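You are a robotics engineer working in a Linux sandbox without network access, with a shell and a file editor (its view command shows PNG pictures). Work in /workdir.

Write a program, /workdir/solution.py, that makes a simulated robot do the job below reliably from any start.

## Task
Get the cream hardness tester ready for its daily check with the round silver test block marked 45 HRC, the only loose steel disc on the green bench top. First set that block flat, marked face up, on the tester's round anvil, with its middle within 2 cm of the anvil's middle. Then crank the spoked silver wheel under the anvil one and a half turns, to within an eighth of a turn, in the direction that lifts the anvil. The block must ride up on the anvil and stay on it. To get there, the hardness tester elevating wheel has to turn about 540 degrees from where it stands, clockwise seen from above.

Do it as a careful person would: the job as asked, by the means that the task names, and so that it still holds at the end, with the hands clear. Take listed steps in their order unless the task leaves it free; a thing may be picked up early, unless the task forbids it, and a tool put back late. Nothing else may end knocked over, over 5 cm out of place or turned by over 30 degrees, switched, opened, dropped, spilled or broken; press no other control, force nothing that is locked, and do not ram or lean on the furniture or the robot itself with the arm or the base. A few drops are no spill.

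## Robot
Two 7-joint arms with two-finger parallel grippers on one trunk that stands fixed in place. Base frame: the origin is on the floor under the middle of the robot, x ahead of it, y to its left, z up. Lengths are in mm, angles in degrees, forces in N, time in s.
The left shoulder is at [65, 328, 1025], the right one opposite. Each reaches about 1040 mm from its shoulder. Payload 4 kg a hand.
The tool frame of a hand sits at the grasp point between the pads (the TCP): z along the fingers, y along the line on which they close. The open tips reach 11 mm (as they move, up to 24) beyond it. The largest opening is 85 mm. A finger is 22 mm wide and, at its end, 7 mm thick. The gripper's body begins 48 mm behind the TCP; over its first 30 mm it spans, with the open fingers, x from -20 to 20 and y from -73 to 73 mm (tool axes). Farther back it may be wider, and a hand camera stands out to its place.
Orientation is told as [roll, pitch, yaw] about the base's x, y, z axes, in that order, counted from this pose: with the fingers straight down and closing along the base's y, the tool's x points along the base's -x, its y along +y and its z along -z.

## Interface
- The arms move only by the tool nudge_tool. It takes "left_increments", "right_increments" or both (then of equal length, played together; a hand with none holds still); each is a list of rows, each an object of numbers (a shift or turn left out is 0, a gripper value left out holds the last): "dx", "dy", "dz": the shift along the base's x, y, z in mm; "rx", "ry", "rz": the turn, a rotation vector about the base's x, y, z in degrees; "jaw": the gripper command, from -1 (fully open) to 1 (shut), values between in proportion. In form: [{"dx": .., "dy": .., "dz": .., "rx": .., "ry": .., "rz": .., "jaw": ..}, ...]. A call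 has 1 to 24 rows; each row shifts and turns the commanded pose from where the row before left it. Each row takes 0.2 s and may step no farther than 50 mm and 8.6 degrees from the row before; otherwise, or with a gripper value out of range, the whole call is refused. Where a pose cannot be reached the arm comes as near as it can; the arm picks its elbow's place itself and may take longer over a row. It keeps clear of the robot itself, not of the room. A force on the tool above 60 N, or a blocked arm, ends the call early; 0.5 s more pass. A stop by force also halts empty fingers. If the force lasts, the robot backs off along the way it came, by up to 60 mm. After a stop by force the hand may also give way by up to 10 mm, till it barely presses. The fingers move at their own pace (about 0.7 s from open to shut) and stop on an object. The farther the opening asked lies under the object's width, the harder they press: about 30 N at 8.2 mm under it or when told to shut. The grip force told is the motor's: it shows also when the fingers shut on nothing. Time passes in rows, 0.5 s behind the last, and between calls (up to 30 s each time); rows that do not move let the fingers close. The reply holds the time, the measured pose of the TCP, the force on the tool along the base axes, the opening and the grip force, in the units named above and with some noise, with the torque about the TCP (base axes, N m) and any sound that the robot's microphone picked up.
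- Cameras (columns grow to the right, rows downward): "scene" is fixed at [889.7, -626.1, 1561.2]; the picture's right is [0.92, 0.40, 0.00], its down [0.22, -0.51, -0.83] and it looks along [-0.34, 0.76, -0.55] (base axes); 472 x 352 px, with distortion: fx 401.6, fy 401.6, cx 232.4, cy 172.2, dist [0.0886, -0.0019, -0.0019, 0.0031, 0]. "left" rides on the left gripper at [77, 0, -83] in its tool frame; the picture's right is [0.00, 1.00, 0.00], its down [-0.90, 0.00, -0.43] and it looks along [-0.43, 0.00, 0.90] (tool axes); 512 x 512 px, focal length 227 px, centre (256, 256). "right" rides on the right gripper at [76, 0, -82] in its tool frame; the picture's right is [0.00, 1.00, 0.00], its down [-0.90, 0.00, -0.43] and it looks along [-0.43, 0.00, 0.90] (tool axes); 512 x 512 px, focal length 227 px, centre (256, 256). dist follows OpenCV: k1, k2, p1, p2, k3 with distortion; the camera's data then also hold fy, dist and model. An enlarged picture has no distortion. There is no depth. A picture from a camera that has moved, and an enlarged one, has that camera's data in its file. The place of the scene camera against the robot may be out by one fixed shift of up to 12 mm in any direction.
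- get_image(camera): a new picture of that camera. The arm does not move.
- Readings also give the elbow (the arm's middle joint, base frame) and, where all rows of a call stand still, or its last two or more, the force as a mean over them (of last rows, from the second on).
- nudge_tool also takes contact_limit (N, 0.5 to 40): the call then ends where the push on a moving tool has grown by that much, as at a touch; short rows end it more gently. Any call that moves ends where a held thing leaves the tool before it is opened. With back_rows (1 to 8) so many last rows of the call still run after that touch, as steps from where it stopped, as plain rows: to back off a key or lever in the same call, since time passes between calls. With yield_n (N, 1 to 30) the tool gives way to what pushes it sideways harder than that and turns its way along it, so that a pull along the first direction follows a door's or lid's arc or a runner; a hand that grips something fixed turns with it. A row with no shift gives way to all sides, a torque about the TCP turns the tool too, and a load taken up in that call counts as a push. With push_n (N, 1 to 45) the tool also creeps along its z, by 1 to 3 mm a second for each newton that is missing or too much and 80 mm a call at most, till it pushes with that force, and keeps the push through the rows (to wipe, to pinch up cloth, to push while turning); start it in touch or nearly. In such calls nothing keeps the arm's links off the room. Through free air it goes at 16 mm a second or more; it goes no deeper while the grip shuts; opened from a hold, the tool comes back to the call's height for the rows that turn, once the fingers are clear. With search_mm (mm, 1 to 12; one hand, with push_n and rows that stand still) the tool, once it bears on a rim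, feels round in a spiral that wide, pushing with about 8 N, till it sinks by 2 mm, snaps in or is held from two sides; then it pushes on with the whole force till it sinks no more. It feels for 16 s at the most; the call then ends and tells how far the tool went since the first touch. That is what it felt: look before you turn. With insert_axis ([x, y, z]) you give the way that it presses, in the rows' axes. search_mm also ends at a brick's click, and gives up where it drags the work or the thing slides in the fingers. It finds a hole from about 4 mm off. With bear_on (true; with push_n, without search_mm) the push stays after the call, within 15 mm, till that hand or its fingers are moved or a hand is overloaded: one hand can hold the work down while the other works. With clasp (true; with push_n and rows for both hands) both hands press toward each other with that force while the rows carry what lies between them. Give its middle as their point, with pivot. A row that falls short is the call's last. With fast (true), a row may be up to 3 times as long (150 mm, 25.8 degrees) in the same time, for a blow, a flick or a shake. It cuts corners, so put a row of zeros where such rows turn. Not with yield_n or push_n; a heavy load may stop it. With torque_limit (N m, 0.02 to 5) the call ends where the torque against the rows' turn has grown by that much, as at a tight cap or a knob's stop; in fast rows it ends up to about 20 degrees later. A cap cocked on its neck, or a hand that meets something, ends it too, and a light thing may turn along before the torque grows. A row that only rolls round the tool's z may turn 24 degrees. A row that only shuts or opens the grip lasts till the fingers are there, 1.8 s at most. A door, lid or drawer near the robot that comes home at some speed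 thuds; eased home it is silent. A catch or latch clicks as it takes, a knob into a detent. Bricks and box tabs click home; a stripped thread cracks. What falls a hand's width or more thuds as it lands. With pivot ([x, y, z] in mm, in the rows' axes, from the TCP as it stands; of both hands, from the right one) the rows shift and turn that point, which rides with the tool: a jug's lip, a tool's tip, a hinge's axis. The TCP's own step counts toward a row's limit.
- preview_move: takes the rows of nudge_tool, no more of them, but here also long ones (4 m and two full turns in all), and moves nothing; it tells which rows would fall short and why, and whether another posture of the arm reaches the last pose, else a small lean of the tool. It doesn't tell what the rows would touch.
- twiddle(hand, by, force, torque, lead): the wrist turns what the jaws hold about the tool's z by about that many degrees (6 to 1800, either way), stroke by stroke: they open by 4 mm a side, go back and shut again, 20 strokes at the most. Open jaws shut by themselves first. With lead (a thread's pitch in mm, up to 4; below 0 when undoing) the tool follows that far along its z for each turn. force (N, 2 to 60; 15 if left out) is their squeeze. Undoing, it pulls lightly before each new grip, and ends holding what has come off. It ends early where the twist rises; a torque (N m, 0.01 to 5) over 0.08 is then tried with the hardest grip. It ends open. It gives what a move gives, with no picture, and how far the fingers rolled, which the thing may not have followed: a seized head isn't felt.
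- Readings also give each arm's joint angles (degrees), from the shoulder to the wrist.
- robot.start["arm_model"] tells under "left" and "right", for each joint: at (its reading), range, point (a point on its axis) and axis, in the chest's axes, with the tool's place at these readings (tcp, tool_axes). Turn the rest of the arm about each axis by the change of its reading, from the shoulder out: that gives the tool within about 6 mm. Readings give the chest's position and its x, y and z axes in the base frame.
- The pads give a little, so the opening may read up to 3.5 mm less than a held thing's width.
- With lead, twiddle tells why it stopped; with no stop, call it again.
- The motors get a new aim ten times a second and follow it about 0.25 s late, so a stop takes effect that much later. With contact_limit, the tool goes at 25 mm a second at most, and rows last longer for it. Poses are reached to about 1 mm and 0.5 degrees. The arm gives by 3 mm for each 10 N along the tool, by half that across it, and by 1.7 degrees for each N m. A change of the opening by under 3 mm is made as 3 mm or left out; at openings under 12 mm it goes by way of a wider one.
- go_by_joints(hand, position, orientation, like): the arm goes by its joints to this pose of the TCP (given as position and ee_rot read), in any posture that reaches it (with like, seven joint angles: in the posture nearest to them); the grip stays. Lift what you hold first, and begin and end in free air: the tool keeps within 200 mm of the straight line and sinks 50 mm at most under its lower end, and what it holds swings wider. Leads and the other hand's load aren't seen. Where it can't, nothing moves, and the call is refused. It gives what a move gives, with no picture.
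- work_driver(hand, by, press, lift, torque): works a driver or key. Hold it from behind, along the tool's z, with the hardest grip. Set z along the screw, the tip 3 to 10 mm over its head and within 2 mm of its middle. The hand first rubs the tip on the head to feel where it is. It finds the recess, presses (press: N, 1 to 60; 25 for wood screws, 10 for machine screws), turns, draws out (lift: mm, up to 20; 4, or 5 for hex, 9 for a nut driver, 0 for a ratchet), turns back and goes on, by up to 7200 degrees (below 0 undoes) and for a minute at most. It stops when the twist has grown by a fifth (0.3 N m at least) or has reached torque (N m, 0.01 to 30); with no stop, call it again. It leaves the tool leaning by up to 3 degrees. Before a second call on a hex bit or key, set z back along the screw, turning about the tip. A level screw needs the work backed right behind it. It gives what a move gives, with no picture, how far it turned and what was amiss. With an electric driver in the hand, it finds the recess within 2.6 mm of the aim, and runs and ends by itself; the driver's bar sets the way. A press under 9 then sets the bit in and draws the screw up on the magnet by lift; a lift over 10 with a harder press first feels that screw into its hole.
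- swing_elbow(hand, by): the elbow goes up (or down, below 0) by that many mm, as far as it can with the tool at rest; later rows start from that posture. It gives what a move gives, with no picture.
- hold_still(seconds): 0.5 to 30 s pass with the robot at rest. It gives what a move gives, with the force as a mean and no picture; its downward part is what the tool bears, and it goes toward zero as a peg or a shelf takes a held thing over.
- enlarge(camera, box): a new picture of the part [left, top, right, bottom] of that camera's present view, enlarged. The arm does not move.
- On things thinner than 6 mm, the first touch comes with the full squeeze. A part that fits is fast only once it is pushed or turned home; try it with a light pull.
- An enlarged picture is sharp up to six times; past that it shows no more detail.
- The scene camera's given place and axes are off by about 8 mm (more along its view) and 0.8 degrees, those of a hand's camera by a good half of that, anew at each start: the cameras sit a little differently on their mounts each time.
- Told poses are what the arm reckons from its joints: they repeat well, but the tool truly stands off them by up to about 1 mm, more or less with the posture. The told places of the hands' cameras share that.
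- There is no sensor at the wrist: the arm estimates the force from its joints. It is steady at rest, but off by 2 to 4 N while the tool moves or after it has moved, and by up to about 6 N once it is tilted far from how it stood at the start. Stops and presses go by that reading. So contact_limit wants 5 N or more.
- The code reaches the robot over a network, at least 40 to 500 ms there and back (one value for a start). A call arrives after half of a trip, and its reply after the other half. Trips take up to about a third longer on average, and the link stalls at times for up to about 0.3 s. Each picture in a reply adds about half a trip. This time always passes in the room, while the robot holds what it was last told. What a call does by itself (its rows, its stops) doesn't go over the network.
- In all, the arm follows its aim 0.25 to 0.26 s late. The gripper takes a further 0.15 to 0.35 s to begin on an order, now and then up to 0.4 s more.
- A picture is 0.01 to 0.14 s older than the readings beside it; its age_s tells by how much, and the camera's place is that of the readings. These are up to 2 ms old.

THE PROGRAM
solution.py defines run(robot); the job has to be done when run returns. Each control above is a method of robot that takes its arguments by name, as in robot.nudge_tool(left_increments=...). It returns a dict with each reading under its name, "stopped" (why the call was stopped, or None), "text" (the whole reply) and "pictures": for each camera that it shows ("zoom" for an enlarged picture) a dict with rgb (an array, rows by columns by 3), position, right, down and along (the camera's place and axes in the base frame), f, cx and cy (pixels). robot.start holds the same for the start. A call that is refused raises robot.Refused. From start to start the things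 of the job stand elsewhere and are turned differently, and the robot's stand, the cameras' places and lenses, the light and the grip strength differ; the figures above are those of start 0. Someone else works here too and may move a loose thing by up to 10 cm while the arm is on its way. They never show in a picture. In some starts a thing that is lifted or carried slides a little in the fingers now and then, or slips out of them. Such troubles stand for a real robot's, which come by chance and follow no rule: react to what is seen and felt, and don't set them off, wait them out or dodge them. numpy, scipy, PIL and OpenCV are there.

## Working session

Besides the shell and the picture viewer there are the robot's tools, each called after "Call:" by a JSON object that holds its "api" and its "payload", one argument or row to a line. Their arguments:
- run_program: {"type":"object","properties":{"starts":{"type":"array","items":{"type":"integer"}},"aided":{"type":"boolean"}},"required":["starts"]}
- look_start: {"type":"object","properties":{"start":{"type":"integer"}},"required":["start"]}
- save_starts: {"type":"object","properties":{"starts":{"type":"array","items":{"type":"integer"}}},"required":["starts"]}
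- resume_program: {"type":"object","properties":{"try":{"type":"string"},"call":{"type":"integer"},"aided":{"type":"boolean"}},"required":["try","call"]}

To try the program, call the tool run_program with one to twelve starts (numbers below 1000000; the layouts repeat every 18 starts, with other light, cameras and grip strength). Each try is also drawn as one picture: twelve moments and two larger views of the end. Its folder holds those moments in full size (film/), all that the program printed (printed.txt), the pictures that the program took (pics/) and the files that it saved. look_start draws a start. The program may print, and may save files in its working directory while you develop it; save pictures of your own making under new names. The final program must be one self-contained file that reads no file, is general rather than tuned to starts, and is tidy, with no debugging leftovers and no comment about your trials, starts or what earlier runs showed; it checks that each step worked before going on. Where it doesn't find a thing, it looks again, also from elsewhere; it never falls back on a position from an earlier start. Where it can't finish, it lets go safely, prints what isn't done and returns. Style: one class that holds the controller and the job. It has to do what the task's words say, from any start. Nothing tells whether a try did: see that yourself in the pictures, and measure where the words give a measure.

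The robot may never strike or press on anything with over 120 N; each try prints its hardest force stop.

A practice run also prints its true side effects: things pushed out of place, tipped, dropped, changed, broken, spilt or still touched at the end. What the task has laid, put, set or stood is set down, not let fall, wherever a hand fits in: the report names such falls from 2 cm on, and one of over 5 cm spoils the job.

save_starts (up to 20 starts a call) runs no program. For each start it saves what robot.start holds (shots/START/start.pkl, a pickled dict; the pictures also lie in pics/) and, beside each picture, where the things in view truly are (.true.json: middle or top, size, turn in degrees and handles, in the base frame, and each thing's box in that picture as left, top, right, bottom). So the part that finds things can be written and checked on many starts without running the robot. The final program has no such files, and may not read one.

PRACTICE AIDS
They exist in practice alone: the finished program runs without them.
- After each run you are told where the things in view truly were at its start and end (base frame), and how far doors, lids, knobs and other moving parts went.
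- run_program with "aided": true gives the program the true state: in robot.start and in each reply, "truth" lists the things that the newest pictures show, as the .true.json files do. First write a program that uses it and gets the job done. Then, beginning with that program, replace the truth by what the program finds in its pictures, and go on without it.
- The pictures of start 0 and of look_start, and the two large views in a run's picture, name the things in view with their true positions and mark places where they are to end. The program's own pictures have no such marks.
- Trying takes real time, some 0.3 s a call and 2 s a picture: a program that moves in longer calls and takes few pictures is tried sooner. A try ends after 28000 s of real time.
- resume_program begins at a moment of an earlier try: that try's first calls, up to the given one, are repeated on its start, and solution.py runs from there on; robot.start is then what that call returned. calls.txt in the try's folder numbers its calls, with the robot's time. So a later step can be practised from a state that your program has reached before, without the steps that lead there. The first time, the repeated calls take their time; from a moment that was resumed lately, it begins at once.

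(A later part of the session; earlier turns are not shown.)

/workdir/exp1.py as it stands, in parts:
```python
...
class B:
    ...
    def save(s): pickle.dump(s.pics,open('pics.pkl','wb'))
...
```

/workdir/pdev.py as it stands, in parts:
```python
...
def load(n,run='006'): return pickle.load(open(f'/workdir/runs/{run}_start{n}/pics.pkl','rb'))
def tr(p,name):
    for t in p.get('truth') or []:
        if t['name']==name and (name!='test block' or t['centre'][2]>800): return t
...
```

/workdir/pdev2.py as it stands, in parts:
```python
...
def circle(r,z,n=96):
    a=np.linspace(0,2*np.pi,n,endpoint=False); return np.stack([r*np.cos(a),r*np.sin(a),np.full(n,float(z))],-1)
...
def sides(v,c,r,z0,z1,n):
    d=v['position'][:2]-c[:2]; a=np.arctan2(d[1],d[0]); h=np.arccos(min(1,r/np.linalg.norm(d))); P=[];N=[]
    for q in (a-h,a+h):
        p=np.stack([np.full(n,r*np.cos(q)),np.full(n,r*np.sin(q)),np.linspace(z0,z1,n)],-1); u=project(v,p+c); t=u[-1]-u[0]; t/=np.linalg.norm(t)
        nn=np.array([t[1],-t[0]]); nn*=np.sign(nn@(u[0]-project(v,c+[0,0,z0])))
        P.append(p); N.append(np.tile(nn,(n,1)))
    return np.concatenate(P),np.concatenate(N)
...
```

View /workdir/view/m.png

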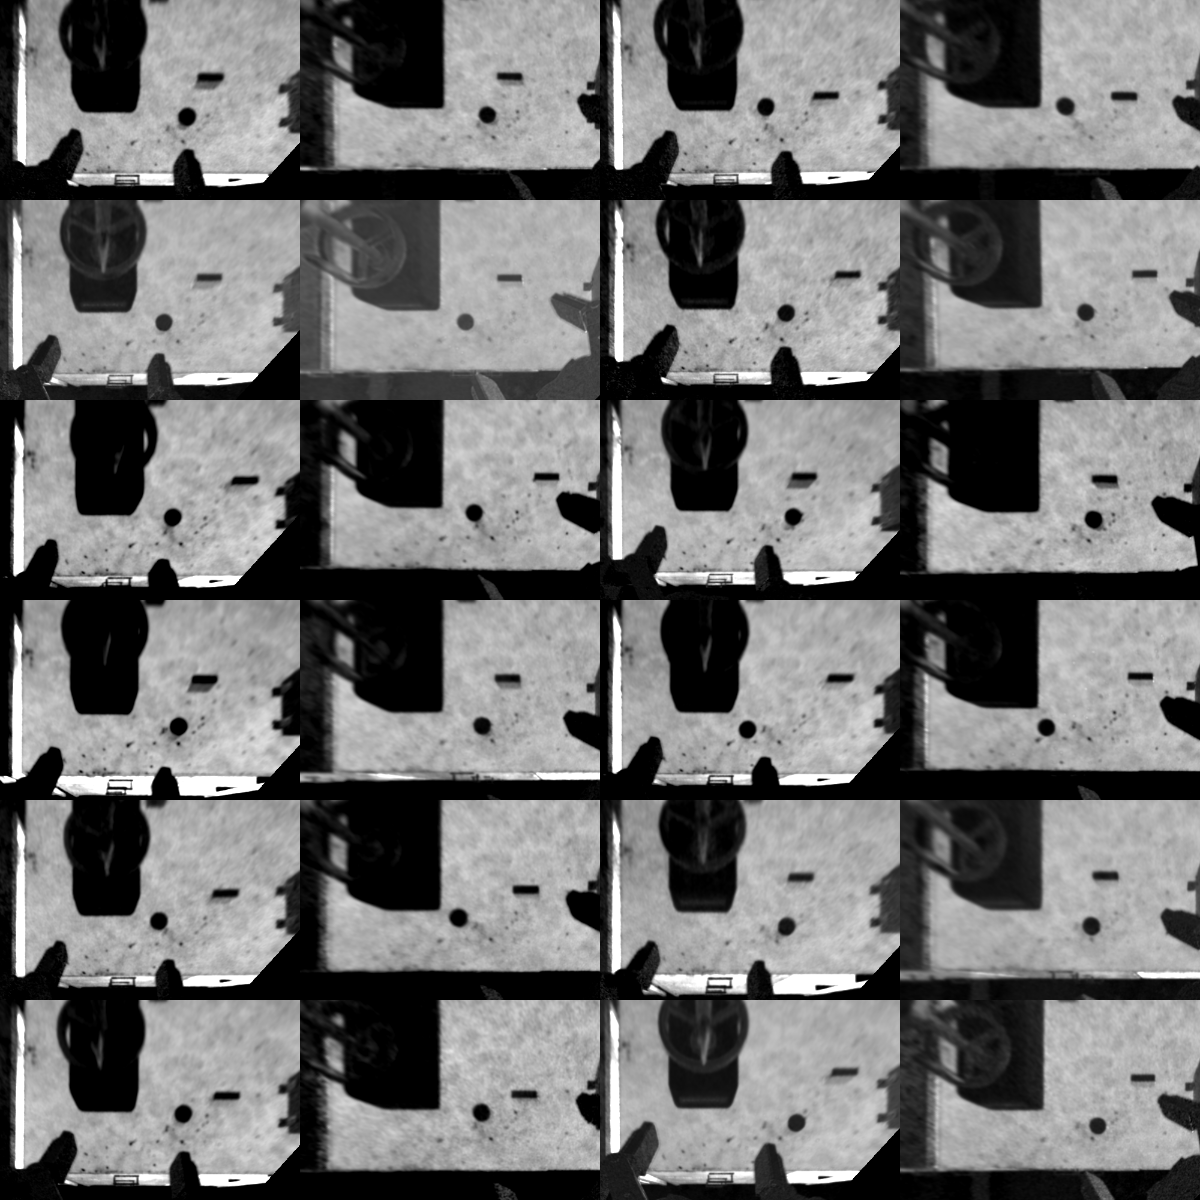

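```bash
cd /workdir && cat > final.py <<'E'
"""Readies a hardness tester: sets the test block on the anvil, then cranks the anvil up.

The left hand does the work. The right hand is parked where its camera sees the bench and the wheel.
Lengths are in mm and angles in degrees, in the robot's base frame. A heading is the level direction in
which the fingers point; a bearing is a place on the wheel, clockwise from its front as seen from above.
"""
import cv2
import numpy as np
from scipy.ndimage import distance_transform_edt, map_coordinates
from scipy.optimize import least_squares
from scipy.spatial.transform import Rotation

UP = np.array([0.0, 0.0, 1.0])
LEVEL = np.array([1.0, 1.0, 0.0])

# Round parts as (radius, height) profiles. The tester's heights count from the top of its anvil.
BLOCK = [(26, 0), (28, 2), (28, 34), (26, 36)]
ANVIL = [(60.5, 0), (61.7, -1.2), (61.7, -17.8), (60.5, -19)]
RIM = [(98, -108.5), (106.1, -111.9), (109.5, -120), (106.1, -128.1), (98, -131.5)]
HANDLE = [(7.5, -102), (12, -50)]
POST = [(17.6, -85), (17.6, -30)]
INDENTER = [(5, 65), (5, 110)]
HOLDER = [(21.8, 122), (21.8, 160)]
BLOCK_HEIGHT = 36
RIM_RADIUS, RIM_HEIGHT = 98, -120
BENCH_HEIGHT = -260
FOOT_FRONT, FOOT_HALF_WIDTH = 115, 110

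# The robot.
SHOULDER_FROM_CHEST = np.array([65.0, 328.0, 0.0])
WRIST_TO_TCP, WRIST_REACH = 310, 720
OPEN, AJAR, SHUT = -1.0, 0.05, 1.0

# The block is held with the fingers nearly level, so that the hand fits under the tester's head.
GRASP_TILT, GRASP_HEIGHT, PLACE_HEADING = 68, 22, -15
CLEAR_OF_WHEEL, CLEAR_OF_INDENTER = 190, 42
CENTRED, ATTEMPTS = 10, 25

# The wheel is turned in strokes, with the rim pinched from above and below.
TURN, TURN_TOLERANCE, STROKES = 540, 10, 25
FIRST_BEARING, LAST_BEARING = -25, 45
RIM_TILT, RIM_STANDOFF = 63, 70


class TesterJob:
    """Controller, vision and job. A step that cannot be done raises RuntimeError."""

    def __init__(self, robot):
        self.robot = robot
        self.state = dict(robot.start)
        self.mount = {"left": np.zeros(6), "right": np.zeros(6)}
        self.anvil = None
        self.to_do = ["set the test block on the anvil", "crank the wheel one and a half turns"]

    # ---------------------------------------------------------------- geometry

    @staticmethod
    def ahead(heading):
        return np.array([np.cos(np.radians(heading)), np.sin(np.radians(heading)), 0.0])

    def outward(self, bearing):
        return -self.ahead(-bearing)

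    def aim(self, heading, tilt, roll=0):
        """Tool axes for fingers tilted from straight down toward a heading, camera on top at roll 0."""
        turn = Rotation.from_euler("ZYZ", [heading, 180 - tilt, 180 + roll], degrees=True)
        return turn.as_matrix()

    @staticmethod
    def tool_pose(readings, hand):
        turn = Rotation.from_euler("xyz", readings[f"{hand}_ee_rot"], degrees=True)
        return np.array(readings[f"{hand}_position"], float), turn.as_matrix() * [-1, 1, -1]

    def in_reach(self, position, axes):
        shoulder = self.state["chest position"] + SHOULDER_FROM_CHEST
        return np.linalg.norm(position - WRIST_TO_TCP * axes[:, 2] - shoulder) < WRIST_REACH

    # ------------------------------------------------------------------ motion

    @property
    def position(self):
        return self.tool_pose(self.state, "left")[0]

    @property
    def axes(self):
        return self.tool_pose(self.state, "left")[1]

    def send(self, rows, **options):
        """Plays rows on the left hand; tells whether all of them ran."""
        for first in range(0, len(rows), 24):
            reply = self.robot.nudge_tool(left_increments=rows[first:first + 24], **options)
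            self.state.update(reply)
            if reply["stopped"]:
                return False
        return True

    def follow(self, poses, step=40, **options):
        """Moves the left hand through (position, axes) poses; tells whether it got to the last."""
        position, axes, rows = self.position, self.axes, []
        for next_position, next_axes in poses:
            shift = next_position - position
            turn = Rotation.from_matrix(next_axes @ axes.T).as_rotvec(degrees=True)
            count = int(max(np.linalg.norm(shift) / step, np.linalg.norm(turn) / 7)) + 1
            values = (np.r_[shift, turn] / count).tolist()
            rows += [dict(zip(("dx", "dy", "dz", "rx", "ry", "rz"), values))] * count
            position, axes = next_position, next_axes
        return self.send(rows, **options) and np.linalg.norm(self.position - position) < 8

    def move(self, position, axes=None, **options):
        return self.follow([(position, self.axes if axes is None else axes)], **options)

    def travel(self, position, axes):
        """A move through free air, which has to arrive."""
        if not (self.move(position, axes) or self.move(position, axes, contact_limit=15)):
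            raise RuntimeError("the left hand could not get where it had to go")

    def swing(self, hand, position, axes, like):
        orientation = Rotation.from_matrix(axes * [-1, 1, -1]).as_euler("xyz", degrees=True)
        self.state.update(self.robot.go_by_joints(
            hand=hand, position=position, orientation=orientation.tolist(), like=like))
        if np.linalg.norm(self.tool_pose(self.state, hand)[0] - position) > 20:
            raise RuntimeError(f"the {hand} arm did not get to its viewing place")

    def grip(self, jaw):
        self.send([{"jaw": jaw}])
        return self.state["left_finger_gap"]

    def holds_block(self):
        return 49 < self.state["left_finger_gap"] < 60 and self.state["left_grasp_force"] > 8

    def touch_down(self, depth, step):
        """Lowers the held block till it stands on something; tells whether it does."""
        rows = [{"dz": -step}] * int(np.ceil(depth / step))
        return not self.send(rows, contact_limit=6) and "left the tool" not in self.state["stopped"]

    def let_go(self):
        """Opens the hand and backs it away, after setting down a block that still hangs in it."""
        if self.holds_block():
            self.touch_down(self.position[2] - self.anvil[2] - BENCH_HEIGHT, 2)
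        self.grip(OPEN)
        back = self.axes[:, 2] * LEVEL
        self.move(self.position - 90 * back / np.linalg.norm(back) + 4 * UP, step=20)

    # ---------------------------------------------------------------- pictures

    @staticmethod
    def remounted(view, error):
        """The view with its camera shifted and turned, in the camera's own axes."""
        turn = Rotation.from_rotvec(error[3:], degrees=True).as_matrix()
        return dict(view, position=view["position"] + view["axes"] @ error[:3], axes=view["axes"] @ turn)

    def look(self, hand, point=None, radius=None):
        """A new picture from a hand's camera; with a point, enlarged to that radius round it."""
        if point is None:
            picture = self.robot.get_image(camera=hand)["pictures"][hand]
        else:
            picture = self.robot.enlarge(camera=hand, box=self.box(hand, point, radius))["pictures"]["zoom"]
        tone = np.log(picture["rgb"].astype(np.float32) + 12)
        smooth = cv2.GaussianBlur(tone, (0, 0), 1.2)
        gx, gy = cv2.Sobel(smooth, -1, 1, 0) / 8, cv2.Sobel(smooth, -1, 0, 1) / 8
        view = {
            "position": np.array(picture["position"], float),
            "axes": np.column_stack([picture["right"], picture["down"], picture["along"]]),
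            "f": picture["f"],
            "centre": np.array([picture["cx"], picture["cy"]]) - 0.5,
            "tone": cv2.GaussianBlur(tone, (0, 0), 0.7),
            "tensor": np.stack([(gx * gx).mean(-1), (gx * gy).mean(-1), (gy * gy).mean(-1)], -1),
        }
        return self.remounted(view, self.mount[hand])

    def box(self, hand, point, radius):
        """The square of a hand camera's present picture that shows a ball round the point."""
        start_position, start_axes = self.tool_pose(self.robot.start, hand)
        position, axes = self.tool_pose(self.state, hand)
        camera = self.robot.start["pictures"][hand]
        ray = start_axes @ axes.T @ (point - position) + start_position - camera["position"]
        depth = max(ray @ camera["along"], 1.0)
        size = camera["rgb"].shape[0]
        half = np.clip(camera["f"] * radius / depth, size / 12, size / 2)
        u = np.clip(camera["cx"] + camera["f"] * (ray @ camera["right"]) / depth, half, size - half)
        v = np.clip(camera["cy"] + camera["f"] * (ray @ camera["down"]) / depth, half, size - half)
        return [int(round(edge)) for edge in (u - half, v - half, u + half, v + half)]

    @staticmethod
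    def project(view, points):
        rays = (points - view["position"]) @ view["axes"]
        return view["centre"] + view["f"] * rays[..., :2] / np.maximum(rays[..., 2:], 1.0)

    @staticmethod
    def level_grid(corner, size, step):
        xs, ys = np.meshgrid(np.arange(0, size[0], step), np.arange(0, size[1], step), indexing="ij")
        return corner + np.stack([xs, ys, np.zeros_like(xs)], -1)

    def from_above(self, view, grid):
        """The picture laid onto a level grid, and the cells that it shows."""
        pixels = self.project(view, grid).astype(np.float32)
        shown = ((pixels > 1) & (pixels < np.array(view["tone"].shape[1::-1]) - 2)).all(-1)
        return cv2.remap(view["tone"], pixels, None, cv2.INTER_LINEAR, borderMode=cv2.BORDER_REPLICATE), shown

    def circles(self, view, grid, radii):
        """For each cell of a level grid, how well edges run round it at these radii (1 at best)."""
        image, shown = self.from_above(view, grid)
        gx, gy = cv2.Sobel(image, -1, 0, 1) / 8, cv2.Sobel(image, -1, 1, 0) / 8
        weight = shown / ((gx * gx + gy * gy).sum(-1) + 0.0012)
        radii = np.array(radii) / (grid[1, 0, 0] - grid[0, 0, 0])
        reach = int(radii.max()) + 3
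        x, y = np.mgrid[-reach:reach + 1, -reach:reach + 1]
        ring = sum(np.exp(-0.5 * ((np.hypot(x, y) - radius) / 0.8) ** 2) for radius in radii)
        double = 2 * np.arctan2(y, x)
        parts = (gx * gx - gy * gy, np.cos(double)), (2 * gx * gy, np.sin(double))
        return sum(cv2.filter2D(part.sum(-1) * weight, -1, ring * wave / ring.sum(), borderType=cv2.BORDER_CONSTANT)
                   for part, wave in parts)

    def greenness(self, view, grid):
        image, shown = self.from_above(view, grid)
        return shown * cv2.GaussianBlur(image[..., 1] - image[..., 0], (0, 0), 1.0)

    # ------------------------------------------------------------- edge models
    # A model is a pair of arrays: points from a thing's origin, and the edge's direction at each.

    @staticmethod
    def ring(radius, height, count):
        angles = np.linspace(0, 2 * np.pi, count, endpoint=False)
        spokes = np.stack([np.cos(angles), np.sin(angles), np.zeros(count)], -1)
        return radius * spokes + height * UP, np.cross(UP, spokes)

    def outline(self, view, origin, profile, count):
        """The silhouette of an upright round part."""
        points = np.concatenate([self.ring(radius, height, 96)[0] for radius, height in profile])
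        pixels = self.project(view, origin + points)
        first = cv2.convexHull(pixels.astype(np.float32), returnPoints=False)[:, 0]
        second = np.roll(first, -1)
        lengths = np.linalg.norm(pixels[second] - pixels[first], axis=1)
        ends = np.cumsum(lengths)
        along = (np.arange(count) + 0.5) / count * ends[-1]
        side = np.searchsorted(ends, along)
        chords = points[second[side]] - points[first[side]]
        samples = points[second[side]] - chords * ((ends[side] - along) / lengths[side])[:, None]
        return samples, chords / np.linalg.norm(chords, axis=1, keepdims=True)

    @staticmethod
    def flanks(view, origin, profile, count):
        """The left and right edges of a slender upright part."""
        across = np.cross(UP, view["position"] - origin)
        across /= np.linalg.norm(across)
        radii, heights = np.linspace(*profile, count).T
        points = np.outer(np.r_[radii, -radii], across) + np.outer(np.r_[heights, heights], UP)
        return points, np.tile(UP, (2 * count, 1))

    @staticmethod
    def joined(*models):
        return tuple(np.concatenate(part) for part in zip(*models))

    def tester_model(self, view, origin):
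        shafts = [self.flanks(view, origin, profile, 8) for profile in (POST, INDENTER, HOLDER)]
        return self.joined(self.outline(view, origin, ANVIL, 70), self.outline(view, origin, RIM, 100), *shafts)

    def block_model(self, view, origin):
        return self.joined(self.outline(view, origin, BLOCK, 60), self.ring(*BLOCK[-1], 48))

    def wheel_model(self, view, origin, bearing):
        """The three spokes, and the handle that stands at the end of the one at this bearing."""
        foot = RIM_RADIUS * self.outward(bearing)
        points, directions = self.flanks(view, origin + foot, HANDLE, 20)
        parts = [(points + foot, directions)]
        for spoke in map(self.outward, bearing + np.array([0, 120, 240])):
            middle = np.outer(np.linspace(32, 80, 10), spoke) + RIM_HEIGHT * UP
            across = np.cross(spoke, view["position"] - origin - middle[5])
            across /= np.linalg.norm(across)
            parts += [(middle + offset * across, np.tile(spoke, (10, 1))) for offset in (-7, 7)]
        return self.joined(*parts)

    def normals(self, view, points, directions):
        along = self.project(view, points + directions) - self.project(view, points)
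        return along[:, ::-1] * [1, -1] / (np.linalg.norm(along, axis=1, keepdims=True) + 1e-9)

    @staticmethod
    def energy_across(tensor, normals):
        nx, ny = normals[..., 0], normals[..., 1]
        return tensor[..., 0] * nx * nx + 2 * tensor[..., 1] * nx * ny + tensor[..., 2] * ny * ny

    def match(self, view, model, origins):
        """For each origin, the share of the model's edges that the picture bears out."""
        points, directions = model
        normals = self.normals(view, origins.mean(0) + points, directions)
        pixels = np.rint(self.project(view, origins[:, None] + points)).astype(int)
        inside = np.clip(pixels, 0, np.array(view["tensor"].shape[1::-1]) - 1)
        tensor = view["tensor"][inside[..., 1], inside[..., 0]]
        total = tensor[..., 0] + tensor[..., 2]
        strength = np.maximum(4 * self.energy_across(tensor, normals) - 3 * total, 0) / (total + 0.00015)
        return (strength * (inside == pixels).all(-1)).mean(1)

    def locate(self, views, make_model, guess, span, step):
        """The place within a span of the guess where a model fits the views best, and its score."""
        for span, step in (np.array(span), step), (np.minimum(span, 1.5 * step), step / 3):
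            offsets = np.meshgrid(*[np.arange(-reach, reach + 0.01, step) for reach in span])
            origins = guess + np.stack(offsets, -1).reshape(-1, 3)
            scores = np.mean([self.match(view, make_model(view, guess), origins) for view in views], 0)
            guess = origins[scores.argmax()]
        return guess, scores.max()

    def trace(self, view, model, origin):
        """The model's points with the pixel and normal of the sharpest edge near each."""
        points, directions = model
        pixels, normals = self.project(view, origin + points), self.normals(view, origin + points, directions)
        reach = 2.5 * view["f"] / np.linalg.norm(origin - view["position"])
        across = np.arange(-reach, reach, 0.25)
        lines = pixels[:, None] + across[:, None] * normals[:, None]
        bands = np.array([lines + shift * normals[:, None, ::-1] * [1, -1] for shift in range(-2, 3)])
        tensor = [map_coordinates(view["tensor"][..., k], [bands[..., 1], bands[..., 0]], order=1) for k in range(3)]
        energy = self.energy_across(np.stack(tensor, -1).mean(0), normals[:, None])
        best = energy.argmax(1)
        found = (best > 0) & (best < len(across) - 1) & (energy.max(1) > 6e-5)
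        return points[found], lines[np.arange(len(best)), best][found], normals[found]

    # -------------------------------------------------------------- the tester

    def take_posts(self):
        self.swing("right", [560, -380, 1240], self.aim(45, 55), like=[127, -77, 22, 83, 77, 103, -3])
        self.swing("left", [500, 100, 1200], self.aim(-10, 60), like=[40, -6, -5, 113, 60, 35, -75])

    def find_tester(self):
        """Finds the anvil roughly, as a disc with the wheel's rim below it."""
        floor = self.level_grid(np.array([500.0, -500.0, 0.0]), (800, 1100), 3)
        heights = np.arange(980, 1240, 8)
        for heading in (-10, 20, -35):
            self.travel(self.position, self.aim(heading, 60))
            scores = np.zeros((len(heights),) + floor.shape[:2])
            for view in (self.look("left"), self.look("right")):
                for layer, height in zip(scores, heights):
                    for drop, radii in (0, [61]), (RIM_HEIGHT, [RIM_RADIUS - 7, RIM_RADIUS + 12]):
                        layer += cv2.dilate(self.circles(view, floor + (height + drop) * UP, radii), None) / 2
            layer, row, column = np.unravel_index(scores.argmax(), scores.shape)
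            if scores.max() > 0.7:
                return floor[row, column] + heights[layer] * UP
        raise RuntimeError("the tester's anvil was not found")

    def measure_tester(self, guess):
        """Fits the anvil's place and both cameras' mounting errors to close views from several sides."""
        traces = []
        for heading, tilt, roll, distance, height in [(30, 82, 0, 250, 20), (0, 75, 90, 180, 60), (-30, 82, 0, 250, 20),
                                                      (-5, 65, 0, 230, 80), (20, 75, 60, 230, 40)]:
            self.travel(guess - distance * self.ahead(heading) + height * UP, self.aim(heading, tilt, roll))
            view = self.look("left", guess - 10 * UP, 170)
            origin, score = self.locate([view], self.tester_model, guess, (20, 20, 20), 2)
            if score > 0.33:
                traces.append((view, *self.trace(view, self.tester_model(view, origin), origin),
                               np.linalg.norm(origin - view["position"]) / view["f"]))
            if len(traces) == 3:
                break
        else:
            raise RuntimeError("the anvil could not be measured from close by")

        def misfit(unknown):
            gaps = [((self.project(self.remounted(view, unknown[3:]), unknown[:3] + points) - pixels) * normals).sum(1) * scale
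                    for view, points, pixels, normals, scale in traces]
            return np.concatenate(gaps + [unknown[3:6] / 3, unknown[6:] / 0.3])

        fit = least_squares(misfit, np.r_[guess, np.zeros(6)], loss="soft_l1", f_scale=0.5).x
        self.anvil, self.mount["left"] = fit[:3], fit[3:]

        view = self.look("right", self.anvil - 40 * UP, 170)
        seen, score = self.locate([view], self.tester_model, self.anvil, (20, 20, 20), 2)
        if score > 0.25:
            self.mount["right"][:3] = (self.anvil - seen) @ view["axes"]

    # --------------------------------------------------------------- the block

    def marked_face_up(self, views, block):
        """Whether one of the views shows fine dark print on the block's top."""
        grid = self.level_grid(block + [-28, -28, BLOCK_HEIGHT], (56, 56), 0.4)
        face = np.linalg.norm((grid - block) * LEVEL, axis=-1) < 22
        for view in views:
            tone = self.from_above(view, grid)[0].mean(-1)
            ink = cv2.morphologyEx(tone, cv2.MORPH_BLACKHAT, np.ones((9, 9), np.uint8))
            if (ink[face] > 0.2).mean() > 0.008:
                return True
        return False

    def block_on_anvil(self, top):
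        """The middle of the block's underside if it stands on the anvil, and the views that tell."""
        views = [self.look(hand, top + 15 * UP, 110) for hand in ("left", "right")]
        block, score = self.locate(views, self.block_model, top, (63, 63, 0), 1.5)
        return (block if score > 0.35 else None), views

    def block_on_bench(self):
        """The middle of the block's underside and a free heading to take it by, if it is in sight."""
        grid = self.level_grid(self.anvil + [-450, -700, BENCH_HEIGHT + BLOCK_HEIGHT], (750, 1100), 2)
        views = [self.look("left"), self.look("right")]
        greens = [self.greenness(view, grid) for view in views]
        surrounds = [cv2.blur(green, (45, 45)) for green in greens]
        scores = np.array([self.circles(view, grid, [27]) * (surround - cv2.blur(green, (15, 15)) > 0.06)
                           for view, green, surround in zip(views, greens, surrounds)])
        if scores.max() < 0.62:
            return None, None
        _, row, column = np.unravel_index(scores.argmax(), scores.shape)
        block = grid[row, column] - BLOCK_HEIGHT * UP
        near = np.linalg.norm((grid - block) * LEVEL, axis=-1) < 150
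        bare = np.any([green > np.percentile(green[near], 70) - 0.13 for green in greens], 0)
        return block, self.free_heading(block, grid, bare)

    def free_heading(self, block, grid, bare):
        """The heading in reach that keeps the hand well off the tester and all else on the bench."""
        x, y, _ = np.moveaxis(grid - self.anvil, -1, 0)
        tester = (x > -FOOT_FRONT) & (np.abs(y) < FOOT_HALF_WIDTH)
        _, labels, stats, _ = cv2.connectedComponentsWithStats(bare.astype(np.uint8))
        cells = cv2.findNonZero((labels == 1 + stats[1:, cv2.CC_STAT_AREA].argmax()).astype(np.uint8))
        bench = cv2.fillConvexPoly(np.zeros(bare.shape, np.uint8), cv2.convexHull(cells), 1)
        things = ~bare & (distance_transform_edt(bench) > 10) & (distance_transform_edt(~tester) > 25)
        things &= np.linalg.norm((grid - block) * LEVEL, axis=-1) > 42
        things = cv2.morphologyEx(things.astype(np.uint8), cv2.MORPH_OPEN, np.ones((6, 6), np.uint8)) > 0
        room = 2 * distance_transform_edt(~(things | tester))

        along = np.arange(20, -260, -10)
        half_width = np.interp(-along, [0, 45, 80, 130], [52, 75, 75, 55])
        toward = block - self.state["chest position"] - SHOULDER_FROM_CHEST
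        natural = np.degrees(np.arctan2(toward[1], toward[0])) + 15
        choices = []
        for heading in natural + np.arange(-50, 71, 5):
            forward, left = self.ahead(heading), self.ahead(heading + 90)
            swept = np.concatenate([block + np.outer(along, forward) + np.outer(share * half_width, left)
                                    for share in np.linspace(-1, 1, 7)])
            clearance = map_coordinates(room, (swept - grid[0, 0])[:, :2].T / 2, order=1, mode="nearest").min()
            if clearance > 2 and self.in_reach(block + GRASP_HEIGHT * UP, self.aim(heading, GRASP_TILT)):
                choices.append((min(clearance, 25) - 0.2 * abs(heading - natural), heading))
        return max(choices)[1] if choices else None

    def go_to_lookout(self, side=0):
        """Takes the left hand to where it sees the anvil and the bench: 0 in front, -1 right, 1 left."""
        self.travel(self.anvil + [-360, -50 + 130 * side, 90], self.aim(-10 + 15 * side, 60))

    def grasp(self, block, heading, stops):
        """Closes in on the block by (back, up) stops, with a fresh look at each, and takes it.

        Gives the way from the TCP to the middle of the block's underside, or None where it failed.
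        """
        axes, forward, views = self.aim(heading, GRASP_TILT), self.ahead(heading), []
        for back, up in stops:
            guard = {"contact_limit": 12} if views else {}
            if not self.move(block - back * forward + (GRASP_HEIGHT + up) * UP, axes, **guard):
                return None
            views.append(self.look("left", block + 20 * UP, 100))
            block, score = self.locate(views[-1:], self.block_model, block, (18, 18, 0), 1)
            if score < 0.4:
                return None
        if not self.move(block + GRASP_HEIGHT * UP, axes, step=15, contact_limit=12):
            return None
        self.grip(SHUT)
        views.append(self.look("left", block + 20 * UP, 100))
        held, score = self.locate(views[-1:], self.block_model, block, (20, 20, 0), 1)
        if not self.holds_block() or score < 0.25 or np.linalg.norm((held - self.position) * LEVEL) > 8:
            return None
        if not self.marked_face_up(views, held):
            raise RuntimeError("the block's marked face is not on top")
        return self.axes.T @ (held - self.position)

    def carry(self, hold):
        """Carries the block low to the tester's front, up, and down onto the near part of the anvil."""
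        axes, forward = self.aim(PLACE_HEADING, GRASP_TILT), self.ahead(PLACE_HEADING)
        centre = self.anvil - axes @ hold
        lifted = self.position + 45 * UP
        path = [(lifted, self.axes)]
        depth = lifted[0] - (self.anvil[0] - CLEAR_OF_WHEEL + 10)
        if depth > 0:
            path.append((lifted - depth / self.axes[0, 2] * self.axes[:, 2] * LEVEL, self.axes))
        front = centre - CLEAR_OF_WHEEL * forward
        path += [(front * LEVEL + lifted[2] * UP, axes), (front + 17 * UP, axes),
                 (centre - CLEAR_OF_INDENTER * forward + 17 * UP, axes)]
        if self.follow(path, step=48):
            return self.holds_block() and self.touch_down(28, 1.5)
        if self.holds_block() and self.position[2] > self.anvil[2] + RIM_HEIGHT:
            self.move(front * LEVEL + self.position[2] * UP, contact_limit=15)
        return False

    def centre_on_anvil(self, hold):
        """Moves the held block, which stands on the anvil, to its middle and sets it down."""
        hover = (self.position[2] + 5) * UP
        middle = (self.anvil - self.axes @ hold) * LEVEL
        if self.follow([(self.position * LEVEL + hover, self.axes), (middle + hover, self.axes)], step=8, contact_limit=20):
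            self.touch_down(14, 1)

    def set_block(self):
        side, misses = 0, 0
        for _ in range(ATTEMPTS):
            self.go_to_lookout(side)
            block, views = self.block_on_anvil(self.anvil)
            if block is not None:
                if np.linalg.norm(block - self.anvil) < CENTRED and self.marked_face_up(views, block):
                    return
                hold = self.grasp(block, PLACE_HEADING, [(170, 30), (75, 5)])
            else:
                block, heading = self.block_on_bench()
                if heading is None:
                    misses += 1
                    if misses > 4:
                        raise RuntimeError("the block is not in sight" if block is None else "the hand cannot get at the block")
                    side = (0, -1, 1)[misses % 3]
                    continue
                hold = self.grasp(block, heading, [(110, 100), (75, 20)])
                if hold is not None and not self.carry(hold):
                    hold = None
            if hold is not None:
                self.centre_on_anvil(hold)
            self.let_go()
            side, misses = 0, 0
        raise RuntimeError("the block did not stay in the hand long enough")

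    # --------------------------------------------------------------- the wheel

    def read_wheel(self, lowest, highest):
        """The handle's bearing, looked for between two bearings, and the score of the fit."""
        views = [self.look(hand, self.anvil - 100 * UP, 150) for hand in ("left", "right")]
        bearings = np.arange(lowest, highest)
        scores = [np.mean([self.match(view, self.wheel_model(view, self.anvil, bearing), self.anvil[None])
                           for view in views]) for bearing in bearings]
        scores = np.convolve(scores, np.ones(5) / 5, "same")
        return bearings[scores.argmax()], scores.max()

    def rim_pose(self, bearing, standoff=0):
        axes = self.aim(-bearing, RIM_TILT, 90)
        point = self.anvil + (RIM_RADIUS + standoff) * self.outward(bearing) + RIM_HEIGHT * UP
        return point - 8 * axes[:, 2], axes

    def rim_arc(self, first, last, standoff=0):
        bearings = np.linspace(first, last, int(abs(last - first) / 4) + 2)
        return [self.rim_pose(bearing, standoff) for bearing in bearings[1:]]

    @staticmethod
    def free_bearing(handle):
        """The first bearing at which the rim can be pinched clear of the spokes and the handle."""
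        for bearing in range(FIRST_BEARING, LAST_BEARING):
            from_handle = abs((bearing - handle + 180) % 360 - 180)
            if from_handle >= 28 and abs(from_handle - 120) >= 20:
                return bearing

    def stroke(self, first, last):
        """Pinches the rim at one bearing and takes it round to another; gives where the hand let go."""
        bearing = first
        if self.move(*self.rim_pose(first), step=15, contact_limit=12) and 15 < self.grip(SHUT) < 30:
            self.follow(self.rim_arc(first, last), contact_limit=25)
            offset = self.position - self.anvil
            bearing = np.degrees(np.arctan2(offset[1], -offset[0]))
        self.grip(AJAR)
        self.travel(*self.rim_pose(bearing, RIM_STANDOFF))
        return bearing

    def crank(self):
        self.grip(AJAR)
        start, score = self.read_wheel(-180, 180)
        handle, bearing, idle = start, 0, 0
        self.travel(*self.rim_pose(bearing, RIM_STANDOFF + 30))
        for _ in range(STROKES):
            remaining = start + TURN - handle
            if remaining < TURN_TOLERANCE:
                return handle - start
            first = self.free_bearing(handle)
            last = min(first + remaining + 4, LAST_BEARING)
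            if not self.follow(self.rim_arc(bearing, first, RIM_STANDOFF)):
                self.travel(*self.rim_pose(first, RIM_STANDOFF))
            bearing = self.stroke(first, last)
            seen, score = self.read_wheel(handle - 15, handle + bearing - first + 25)
            idle = idle + 1 if seen - handle < 4 else 0
            if idle == 3:
                raise RuntimeError(f"the wheel does not turn on after {seen - start:.0f} degrees")
            handle = seen
        raise RuntimeError(f"the wheel turned by only {handle - start:.0f} degrees")

    # ----------------------------------------------------------------- the job

    def run(self):
        try:
            self.take_posts()
            self.measure_tester(self.find_tester())
            self.set_block()
            self.to_do.pop(0)
            turned = self.crank()
            self.travel(*self.rim_pose(0, RIM_STANDOFF + 100))
            self.grip(OPEN)
            self.go_to_lookout()
            block, views = self.block_on_anvil(self.anvil + 10.5 * UP)
            print("Done", turned, None if block is None else block - self.anvil)
        except (RuntimeError, self.robot.Refused) as trouble:
            print(f"Not done: {' and '.join(self.to_do)}, because {trouble}.")
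            self.let_go()


def run(robot):
    TesterJob(robot).run()
E
cat > debug_tail.py <<'E'


# ---- development wrapper (not part of the final program)
import pickle as _pickle
class Debug(TesterJob):
    def __init__(self, robot):
        super().__init__(robot); self.fh = open('log.txt', 'w'); self.views = []; self.ctx = []; self.true = {}
    def log(self, *a):
        print('%6.1f' % self.state['time'], *a, file=self.fh, flush=True)
    def note(self, r):
        for t in r.get('truth') or []:
            if t['name'] == 'test block' and t['centre'][2] > 800: self.true['block'] = t['centre'] + [t.get('tilt')]
            if 'wheel' in t['name']: self.true['wheel'] = t['now']
            if t['name'] == 'hardness tester anvil': self.true['anvil'] = t['top']
    def send(self, rows, **o):
        ok = super().send(rows, **o); s = self.state; self.note(s)
        self.log('  send', len(rows), o, s['left_position'], 'F', s['left_ft_force'], 'gap', s['left_finger_gap'], s['left_grasp_force'], 'J', np.round(s['left_joint angles']).astype(int).tolist(), 'E', np.round(s['left_elbow']).astype(int).tolist(), (s['stopped'] or '')[:90])
        return ok
    def look(self, hand, point=None, radius=None):
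        r = self.robot; keep = {}
        class Spy:
            start = r.start
            def get_image(_, **k): keep['r'] = r.get_image(**k); return keep['r']
            def enlarge(_, **k): keep['r'] = r.enlarge(**k); return keep['r']
        self.robot = Spy()
        try: v = super().look(hand, point, radius)
        finally: self.robot = r
        self.note(keep['r']); p = dict(list(keep['r']['pictures'].values())[0])
        p['rgb'] = cv2.imencode('.png', p['rgb'])[1]
        self.views.append(dict(pic=p, hand=hand, ctx=list(self.ctx), mount=self.mount[hand].copy(), anvil=self.anvil, true=dict(self.true), point=point, tcp=self.position, time=self.state['time']))
        return v
def _wrap(name):
    def f(self, *a, **k):
        self.ctx.append(name)
        try: out = getattr(TesterJob, name)(self, *a, **k)
        finally: self.ctx.pop()
        def short(o):
            if isinstance(o, tuple): return '(' + ', '.join(short(x) for x in o) + ')'
            if isinstance(o, (list, dict)): return '..'
            return str(np.round(o, 2)) if isinstance(o, (float, np.ndarray, np.floating)) else str(o)
        self.log(name, '->', short(out), self.true if name in ('read_wheel', 'block_on_anvil', 'block_on_bench', 'grasp', 'carry') else '', (short(self.anvil), short(self.mount['left']), short(self.mount['right']), self.true) if name == 'measure_tester' else '')
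        return out
    setattr(Debug, name, f)
for _n in 'find_tester measure_tester locate marked_face_up block_on_anvil block_on_bench grasp carry centre_on_anvil let_go read_wheel stroke crank set_block'.split():
    if hasattr(TesterJob, _n): _wrap(_n)
def run(robot):
    job = Debug(robot)
    try: job.run()
    finally: _pickle.dump(job.views, open('views.pkl', 'wb'))
E
cat final.py debug_tail.py > solution.py
python3 - <<'E'
import sys; sys.path.insert(0,'/workdir')
import numpy as np, final
exec(open('/workdir/lib.txt').read())
j=final.TesterJob.__new__(final.TesterJob)
print(np.abs(j.aim(30,68,40)-aim(30,68,40)).max())
E
```

```text
1.6653345369377348e-16
```

```bash
cd /workdir && cat > off1.py <<'E'
import numpy as np, pickle, time, sys
import final; from final import *
from pdev import load,tr
np.set_printoptions(precision=1,suppress=True)
class Fake:
    def __init__(s,n): s.start=pickle.load(open(f'shots/{n}/start.pkl','rb')); s.q=[]
    def get_image(s,camera): return {'pictures':{camera:s.q.pop(0)}}
    def enlarge(s,camera,box): return {'pictures':{'zoom':s.q.pop(0)}}
for n in range(12):
    P=load(n); r=Fake(n); j=TesterJob(r); j.travel=lambda *a:None
    A=np.array(tr(P[0],'hardness tester anvil')['top']); T=lambda t:[p for p in P if p['tag']==t]
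    t0=time.time(); r.q=T('survey'); g=j.find_tester(); t1=time.time()
    r.q=T('cal')+T('obs'); j.measure_tester(g); t2=time.time()
    r.q=T('survey'); b,h=j.block_on_bench(); K=np.array(tr(P[0],'test block')['centre'])-[0,0,18]; t3=time.time()
    out=[n,g-A,j.anvil-A,j.mount['right'][:3],'blk',b-K,'h %.0f'%h,'t %.1f %.1f %.1f'%(t1-t0,t2-t1,t3-t2)]
    for tag in('near','held'):
        p=T(tag)[0]; K=np.array(tr(p,'test block')['centre'])-[0,0,18]; r.q=[p]; v=j.look('left')
        b,s=j.locate([v],j.block_model,K*LEVEL+[5,-6,j.anvil[2]-260],(18,18,0),1); out+=[tag,(b-K)[:2],'%.2f'%s,j.marked_face_up([v],b)]
    for p in T('placed')[:1]+T('cal')[:1]:
        r.q=[p]; v=j.look('left'); b,s=j.locate([v],j.block_model,j.anvil,(63,63,0),1.5); out+=[p['tag'],(b-A)[:2],'%.2f'%s,j.marked_face_up([v],b)]
    r.q=[T('cal')[2],T('obs')[0]]; out+=['wheel %d %.2f'%j.read_wheel(-180,180)]
    print(*out)
E
python3 off1.py
```

```text
0 [ 13.  -2. -10.] [ 0.1 -1.3  0.6] [-8.5 -0.2 -8.8] blk [-4.9 -0.3  0.6] h -44 t 2.3 0.9 0.1 near [ 0.8 -0.5] 0.84 True held [0.8 0.5] 0.90 True placed [ 3.4 -0.6] 0.84 True cal [-36.6   3.4] 0.43 False wheel 0 0.52
1 [13.  4. -2.] [-0.5 -1.7  0.3] [-3.8  6.2 -1.6] blk [-4.5  1.3  0.3] h -19 t 2.1 0.8 0.1 near [-0.2 -2.5] 0.46 True held [ 0.2 -2.2] 0.83 True placed [-1.3 -1. ] 0.84 True cal [-42.8 -10.5] 0.35 False wheel 0 0.50
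2 [  7.   9. -10.] [-0.8  1.5 -1. ] [  1.9   3.8 -13.3] blk [-1.8  3.5 -1. ] h -48 t 2.1 0.9 0.1 near [-0.2  1.2] 0.88 True held [-1.2  0.8] 0.86 True placed [-2.1  1.3] 0.83 True cal [-10.6  65.8] 0.34 False wheel 0 0.52
3 [ 7.  1. -2.] [ 2.2 -1.8  0.6] [ 0.9  3.  -9. ] blk [-1.8  0.2  0.6] h -43 t 2.1 0.9 0.1 near [ 2.8 -2.2] 0.85 True held [ 2.5 -1.8] 0.87 True cal [-36.  -1.] 0.41 False wheel -1 0.47
4 [ 13.  -4. -10.] [-0.9 -0.7 -0.1] [-15.1  -1.4   0.3] blk [-5.9  1.3 -0.1] h -46 t 2.2 0.9 0.1 near [ 0.5 -0.5] 0.84 True held [-0.5 -0.5] 0.78 True cal [-42.7  -4.5] 0.34 False wheel 1 0.50
5 [-2.  3. -2.] [-1.3 -0.1 -0.1] [ 6.1  2.6 -4.9] blk [-3.3  2.9 -0.1] h -58 t 2.2 0.9 0.1 near [-0.5 -0.8] 0.85 True held [-0.5  0.2] 0.92 True placed [-1.   0.6] 0.77 True cal [-38.    2.6] 0.42 False wheel 0 0.54
6 [  8.   3. -10.] [ 0.1  0.8 -0.2] [-2.3 -3.5 -6.1] blk [-2.9  1.8 -0.2] h -50 t 2.2 0.9 0.1 near [-1.5  0.2] 0.85 True held [-0.2  0.2] 0.90 True placed [0.4 1. ] 0.81 True cal [-39.1 -11. ] 0.38 False wheel 0 0.56
7 [-2.  0.  6.] [1.6 0.3 1.4] [-1.   3.   6.3] blk [-1.4  1.3  1.4] h -35 t 2.2 0.9 0.1 near [3.2 0.2] 0.89 True held [2.5 0.5] 0.90 True placed [ 4.9 -1.4] 0.78 True cal [-17.6  59.6] 0.34 False wheel 1 0.53
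8 [-5. -3.  6.] [ 0.  -1.7  0.4] [-1.4 -1.2  9.5] blk [-3.   0.3  0.4] h -31 t 2.2 0.9 0.1 near [ 0.8 -1.5] 0.85 True held [ 0.2 -1.2] 0.87 True placed [15.3 -5.5] 0.75 True cal [-15.7  63. ] 0.34 False wheel 0 0.50
9 [ 14.   9. -10.] [-0.3 -0.3  1.3] [-5.2  0.3 -1.3] blk [-4.3  1.7  1.3] h 13 t 2.2 0.9 0.2 near [ 0.5 -0.8] 0.86 True held [-0.2 -0.5] 0.87 True placed [ 1.  -1.6] 0.83 True cal [-23.   48.4] 0.34 False wheel 1 0.53
10 [-8. -2.  6.] [ 0.7 -2.2  0.2] [1.9 3.  6.3] blk [-3.3 -0.2  0.2] h -38 t 2.4 0.9 0.2 near [ 1.5 -1.8] 0.88 True held [ 1.2 -1.5] 0.89 True placed [-0.5  0.1] 0.84 True cal [-38.   -2.4] 0.40 False wheel 0 0.49
11 [ 16.   9. -18.] [ 0.4  3.9 -2.7] [ -7.1  -2.7 -14.2] blk [-1.6  1.9 -2.7] h -70 t 2.3 0.9 0.1 near [5.2 5.5] 0.33 True held [-2.8  6.5] 0.30 True placed [11.2 -1.4] 0.51 False cal [-37.3   4.1] 0.35 False wheel -1 0.44
```

```bash
cd /workdir && cat > off2.py <<'E'
exec(open('off1.py').read().split('for n in range(12)')[0])
from PIL import Image
import final
ims=[]
src=open('final.py').read().replace("        along = np.arange(20, -260, -10)","        self.dbg=(bare,things,tester,bench)\n        along = np.arange(20, -260, -10)")
ns={}; exec(src,ns); TesterJob=ns['TesterJob']
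for n in (0,5,9,11,1,2):
    P=load(n); r=Fake(n); j=TesterJob(r); j.travel=lambda *a:None
    A=np.array(tr(P[0],'hardness tester anvil')['top']); T=lambda t:[p for p in P if p['tag']==t]
    r.q=T('cal')+T('obs'); j.measure_tester(A); print(j.anvil-A,j.mount['left'])
    r.q=T('survey'); b,h=j.block_on_bench(); bare,things,tester,bench=j.dbg
    im=np.stack([things*255,bare*120+bench*60,tester*200],-1).astype(np.uint8)[::-1,::-1]; ims.append(im)
    if n in(1,11):
        p=T('near')[0]; K=np.array(tr(p,'test block')['centre'])-[0,0,18]; r.q=[p]; v=j.look('left')
        b,s=j.locate([v],j.block_model,K*LEVEL+[5,-6,j.anvil[2]-260],(18,18,0),1); print(b-K,s)
        im=p['rgb'].copy()
        for u in j.project(v,b+j.block_model(v,b)[0]): cv2.circle(im,tuple(np.rint(u).astype(int)),1,(255,0,0),-1)
        Image.fromarray(im).save(f'view/n{n}.png')
W=Image.new('RGB',(1650,750+512)); W.paste(Image.fromarray(np.vstack([np.hstack(ims[:3]),np.hstack(ims[3:])])),(0,0))
W.paste(Image.open('view/n1.png'),(0,750)); W.paste(Image.open('view/n11.png'),(520,750)); W.save('view/m.png')
E
python3 off2.py
```

```text
[ 0.1 -1.4  0.6] [-4.1  1.4 -0.9  0.1 -0.2  0.2]
[-1.4 -0.1 -0.2] [-0.9  4.  -6.9 -0.   0.4  0. ]
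[-0.2 -0.3  1.2] [ 6.3  0.9 -7.8 -0.1  0.2 -0.1]
[ 0.9  1.8 -0.2] [ 3.   5.5  4.8 -0.5 -0.   0.1]
[ 1.5  1.5 -0.2] 0.8645025093086678
[-0.5 -1.8  0.3] [ 0.   0.9  3.8 -0.4  0.2  0.3]
[-0.5 -2.2  0.3] 0.45453942703661593
[-0.8  1.5 -1. ] [ 6.1 -3.8 -3.4 -0.2 -0.3  0.2]
```

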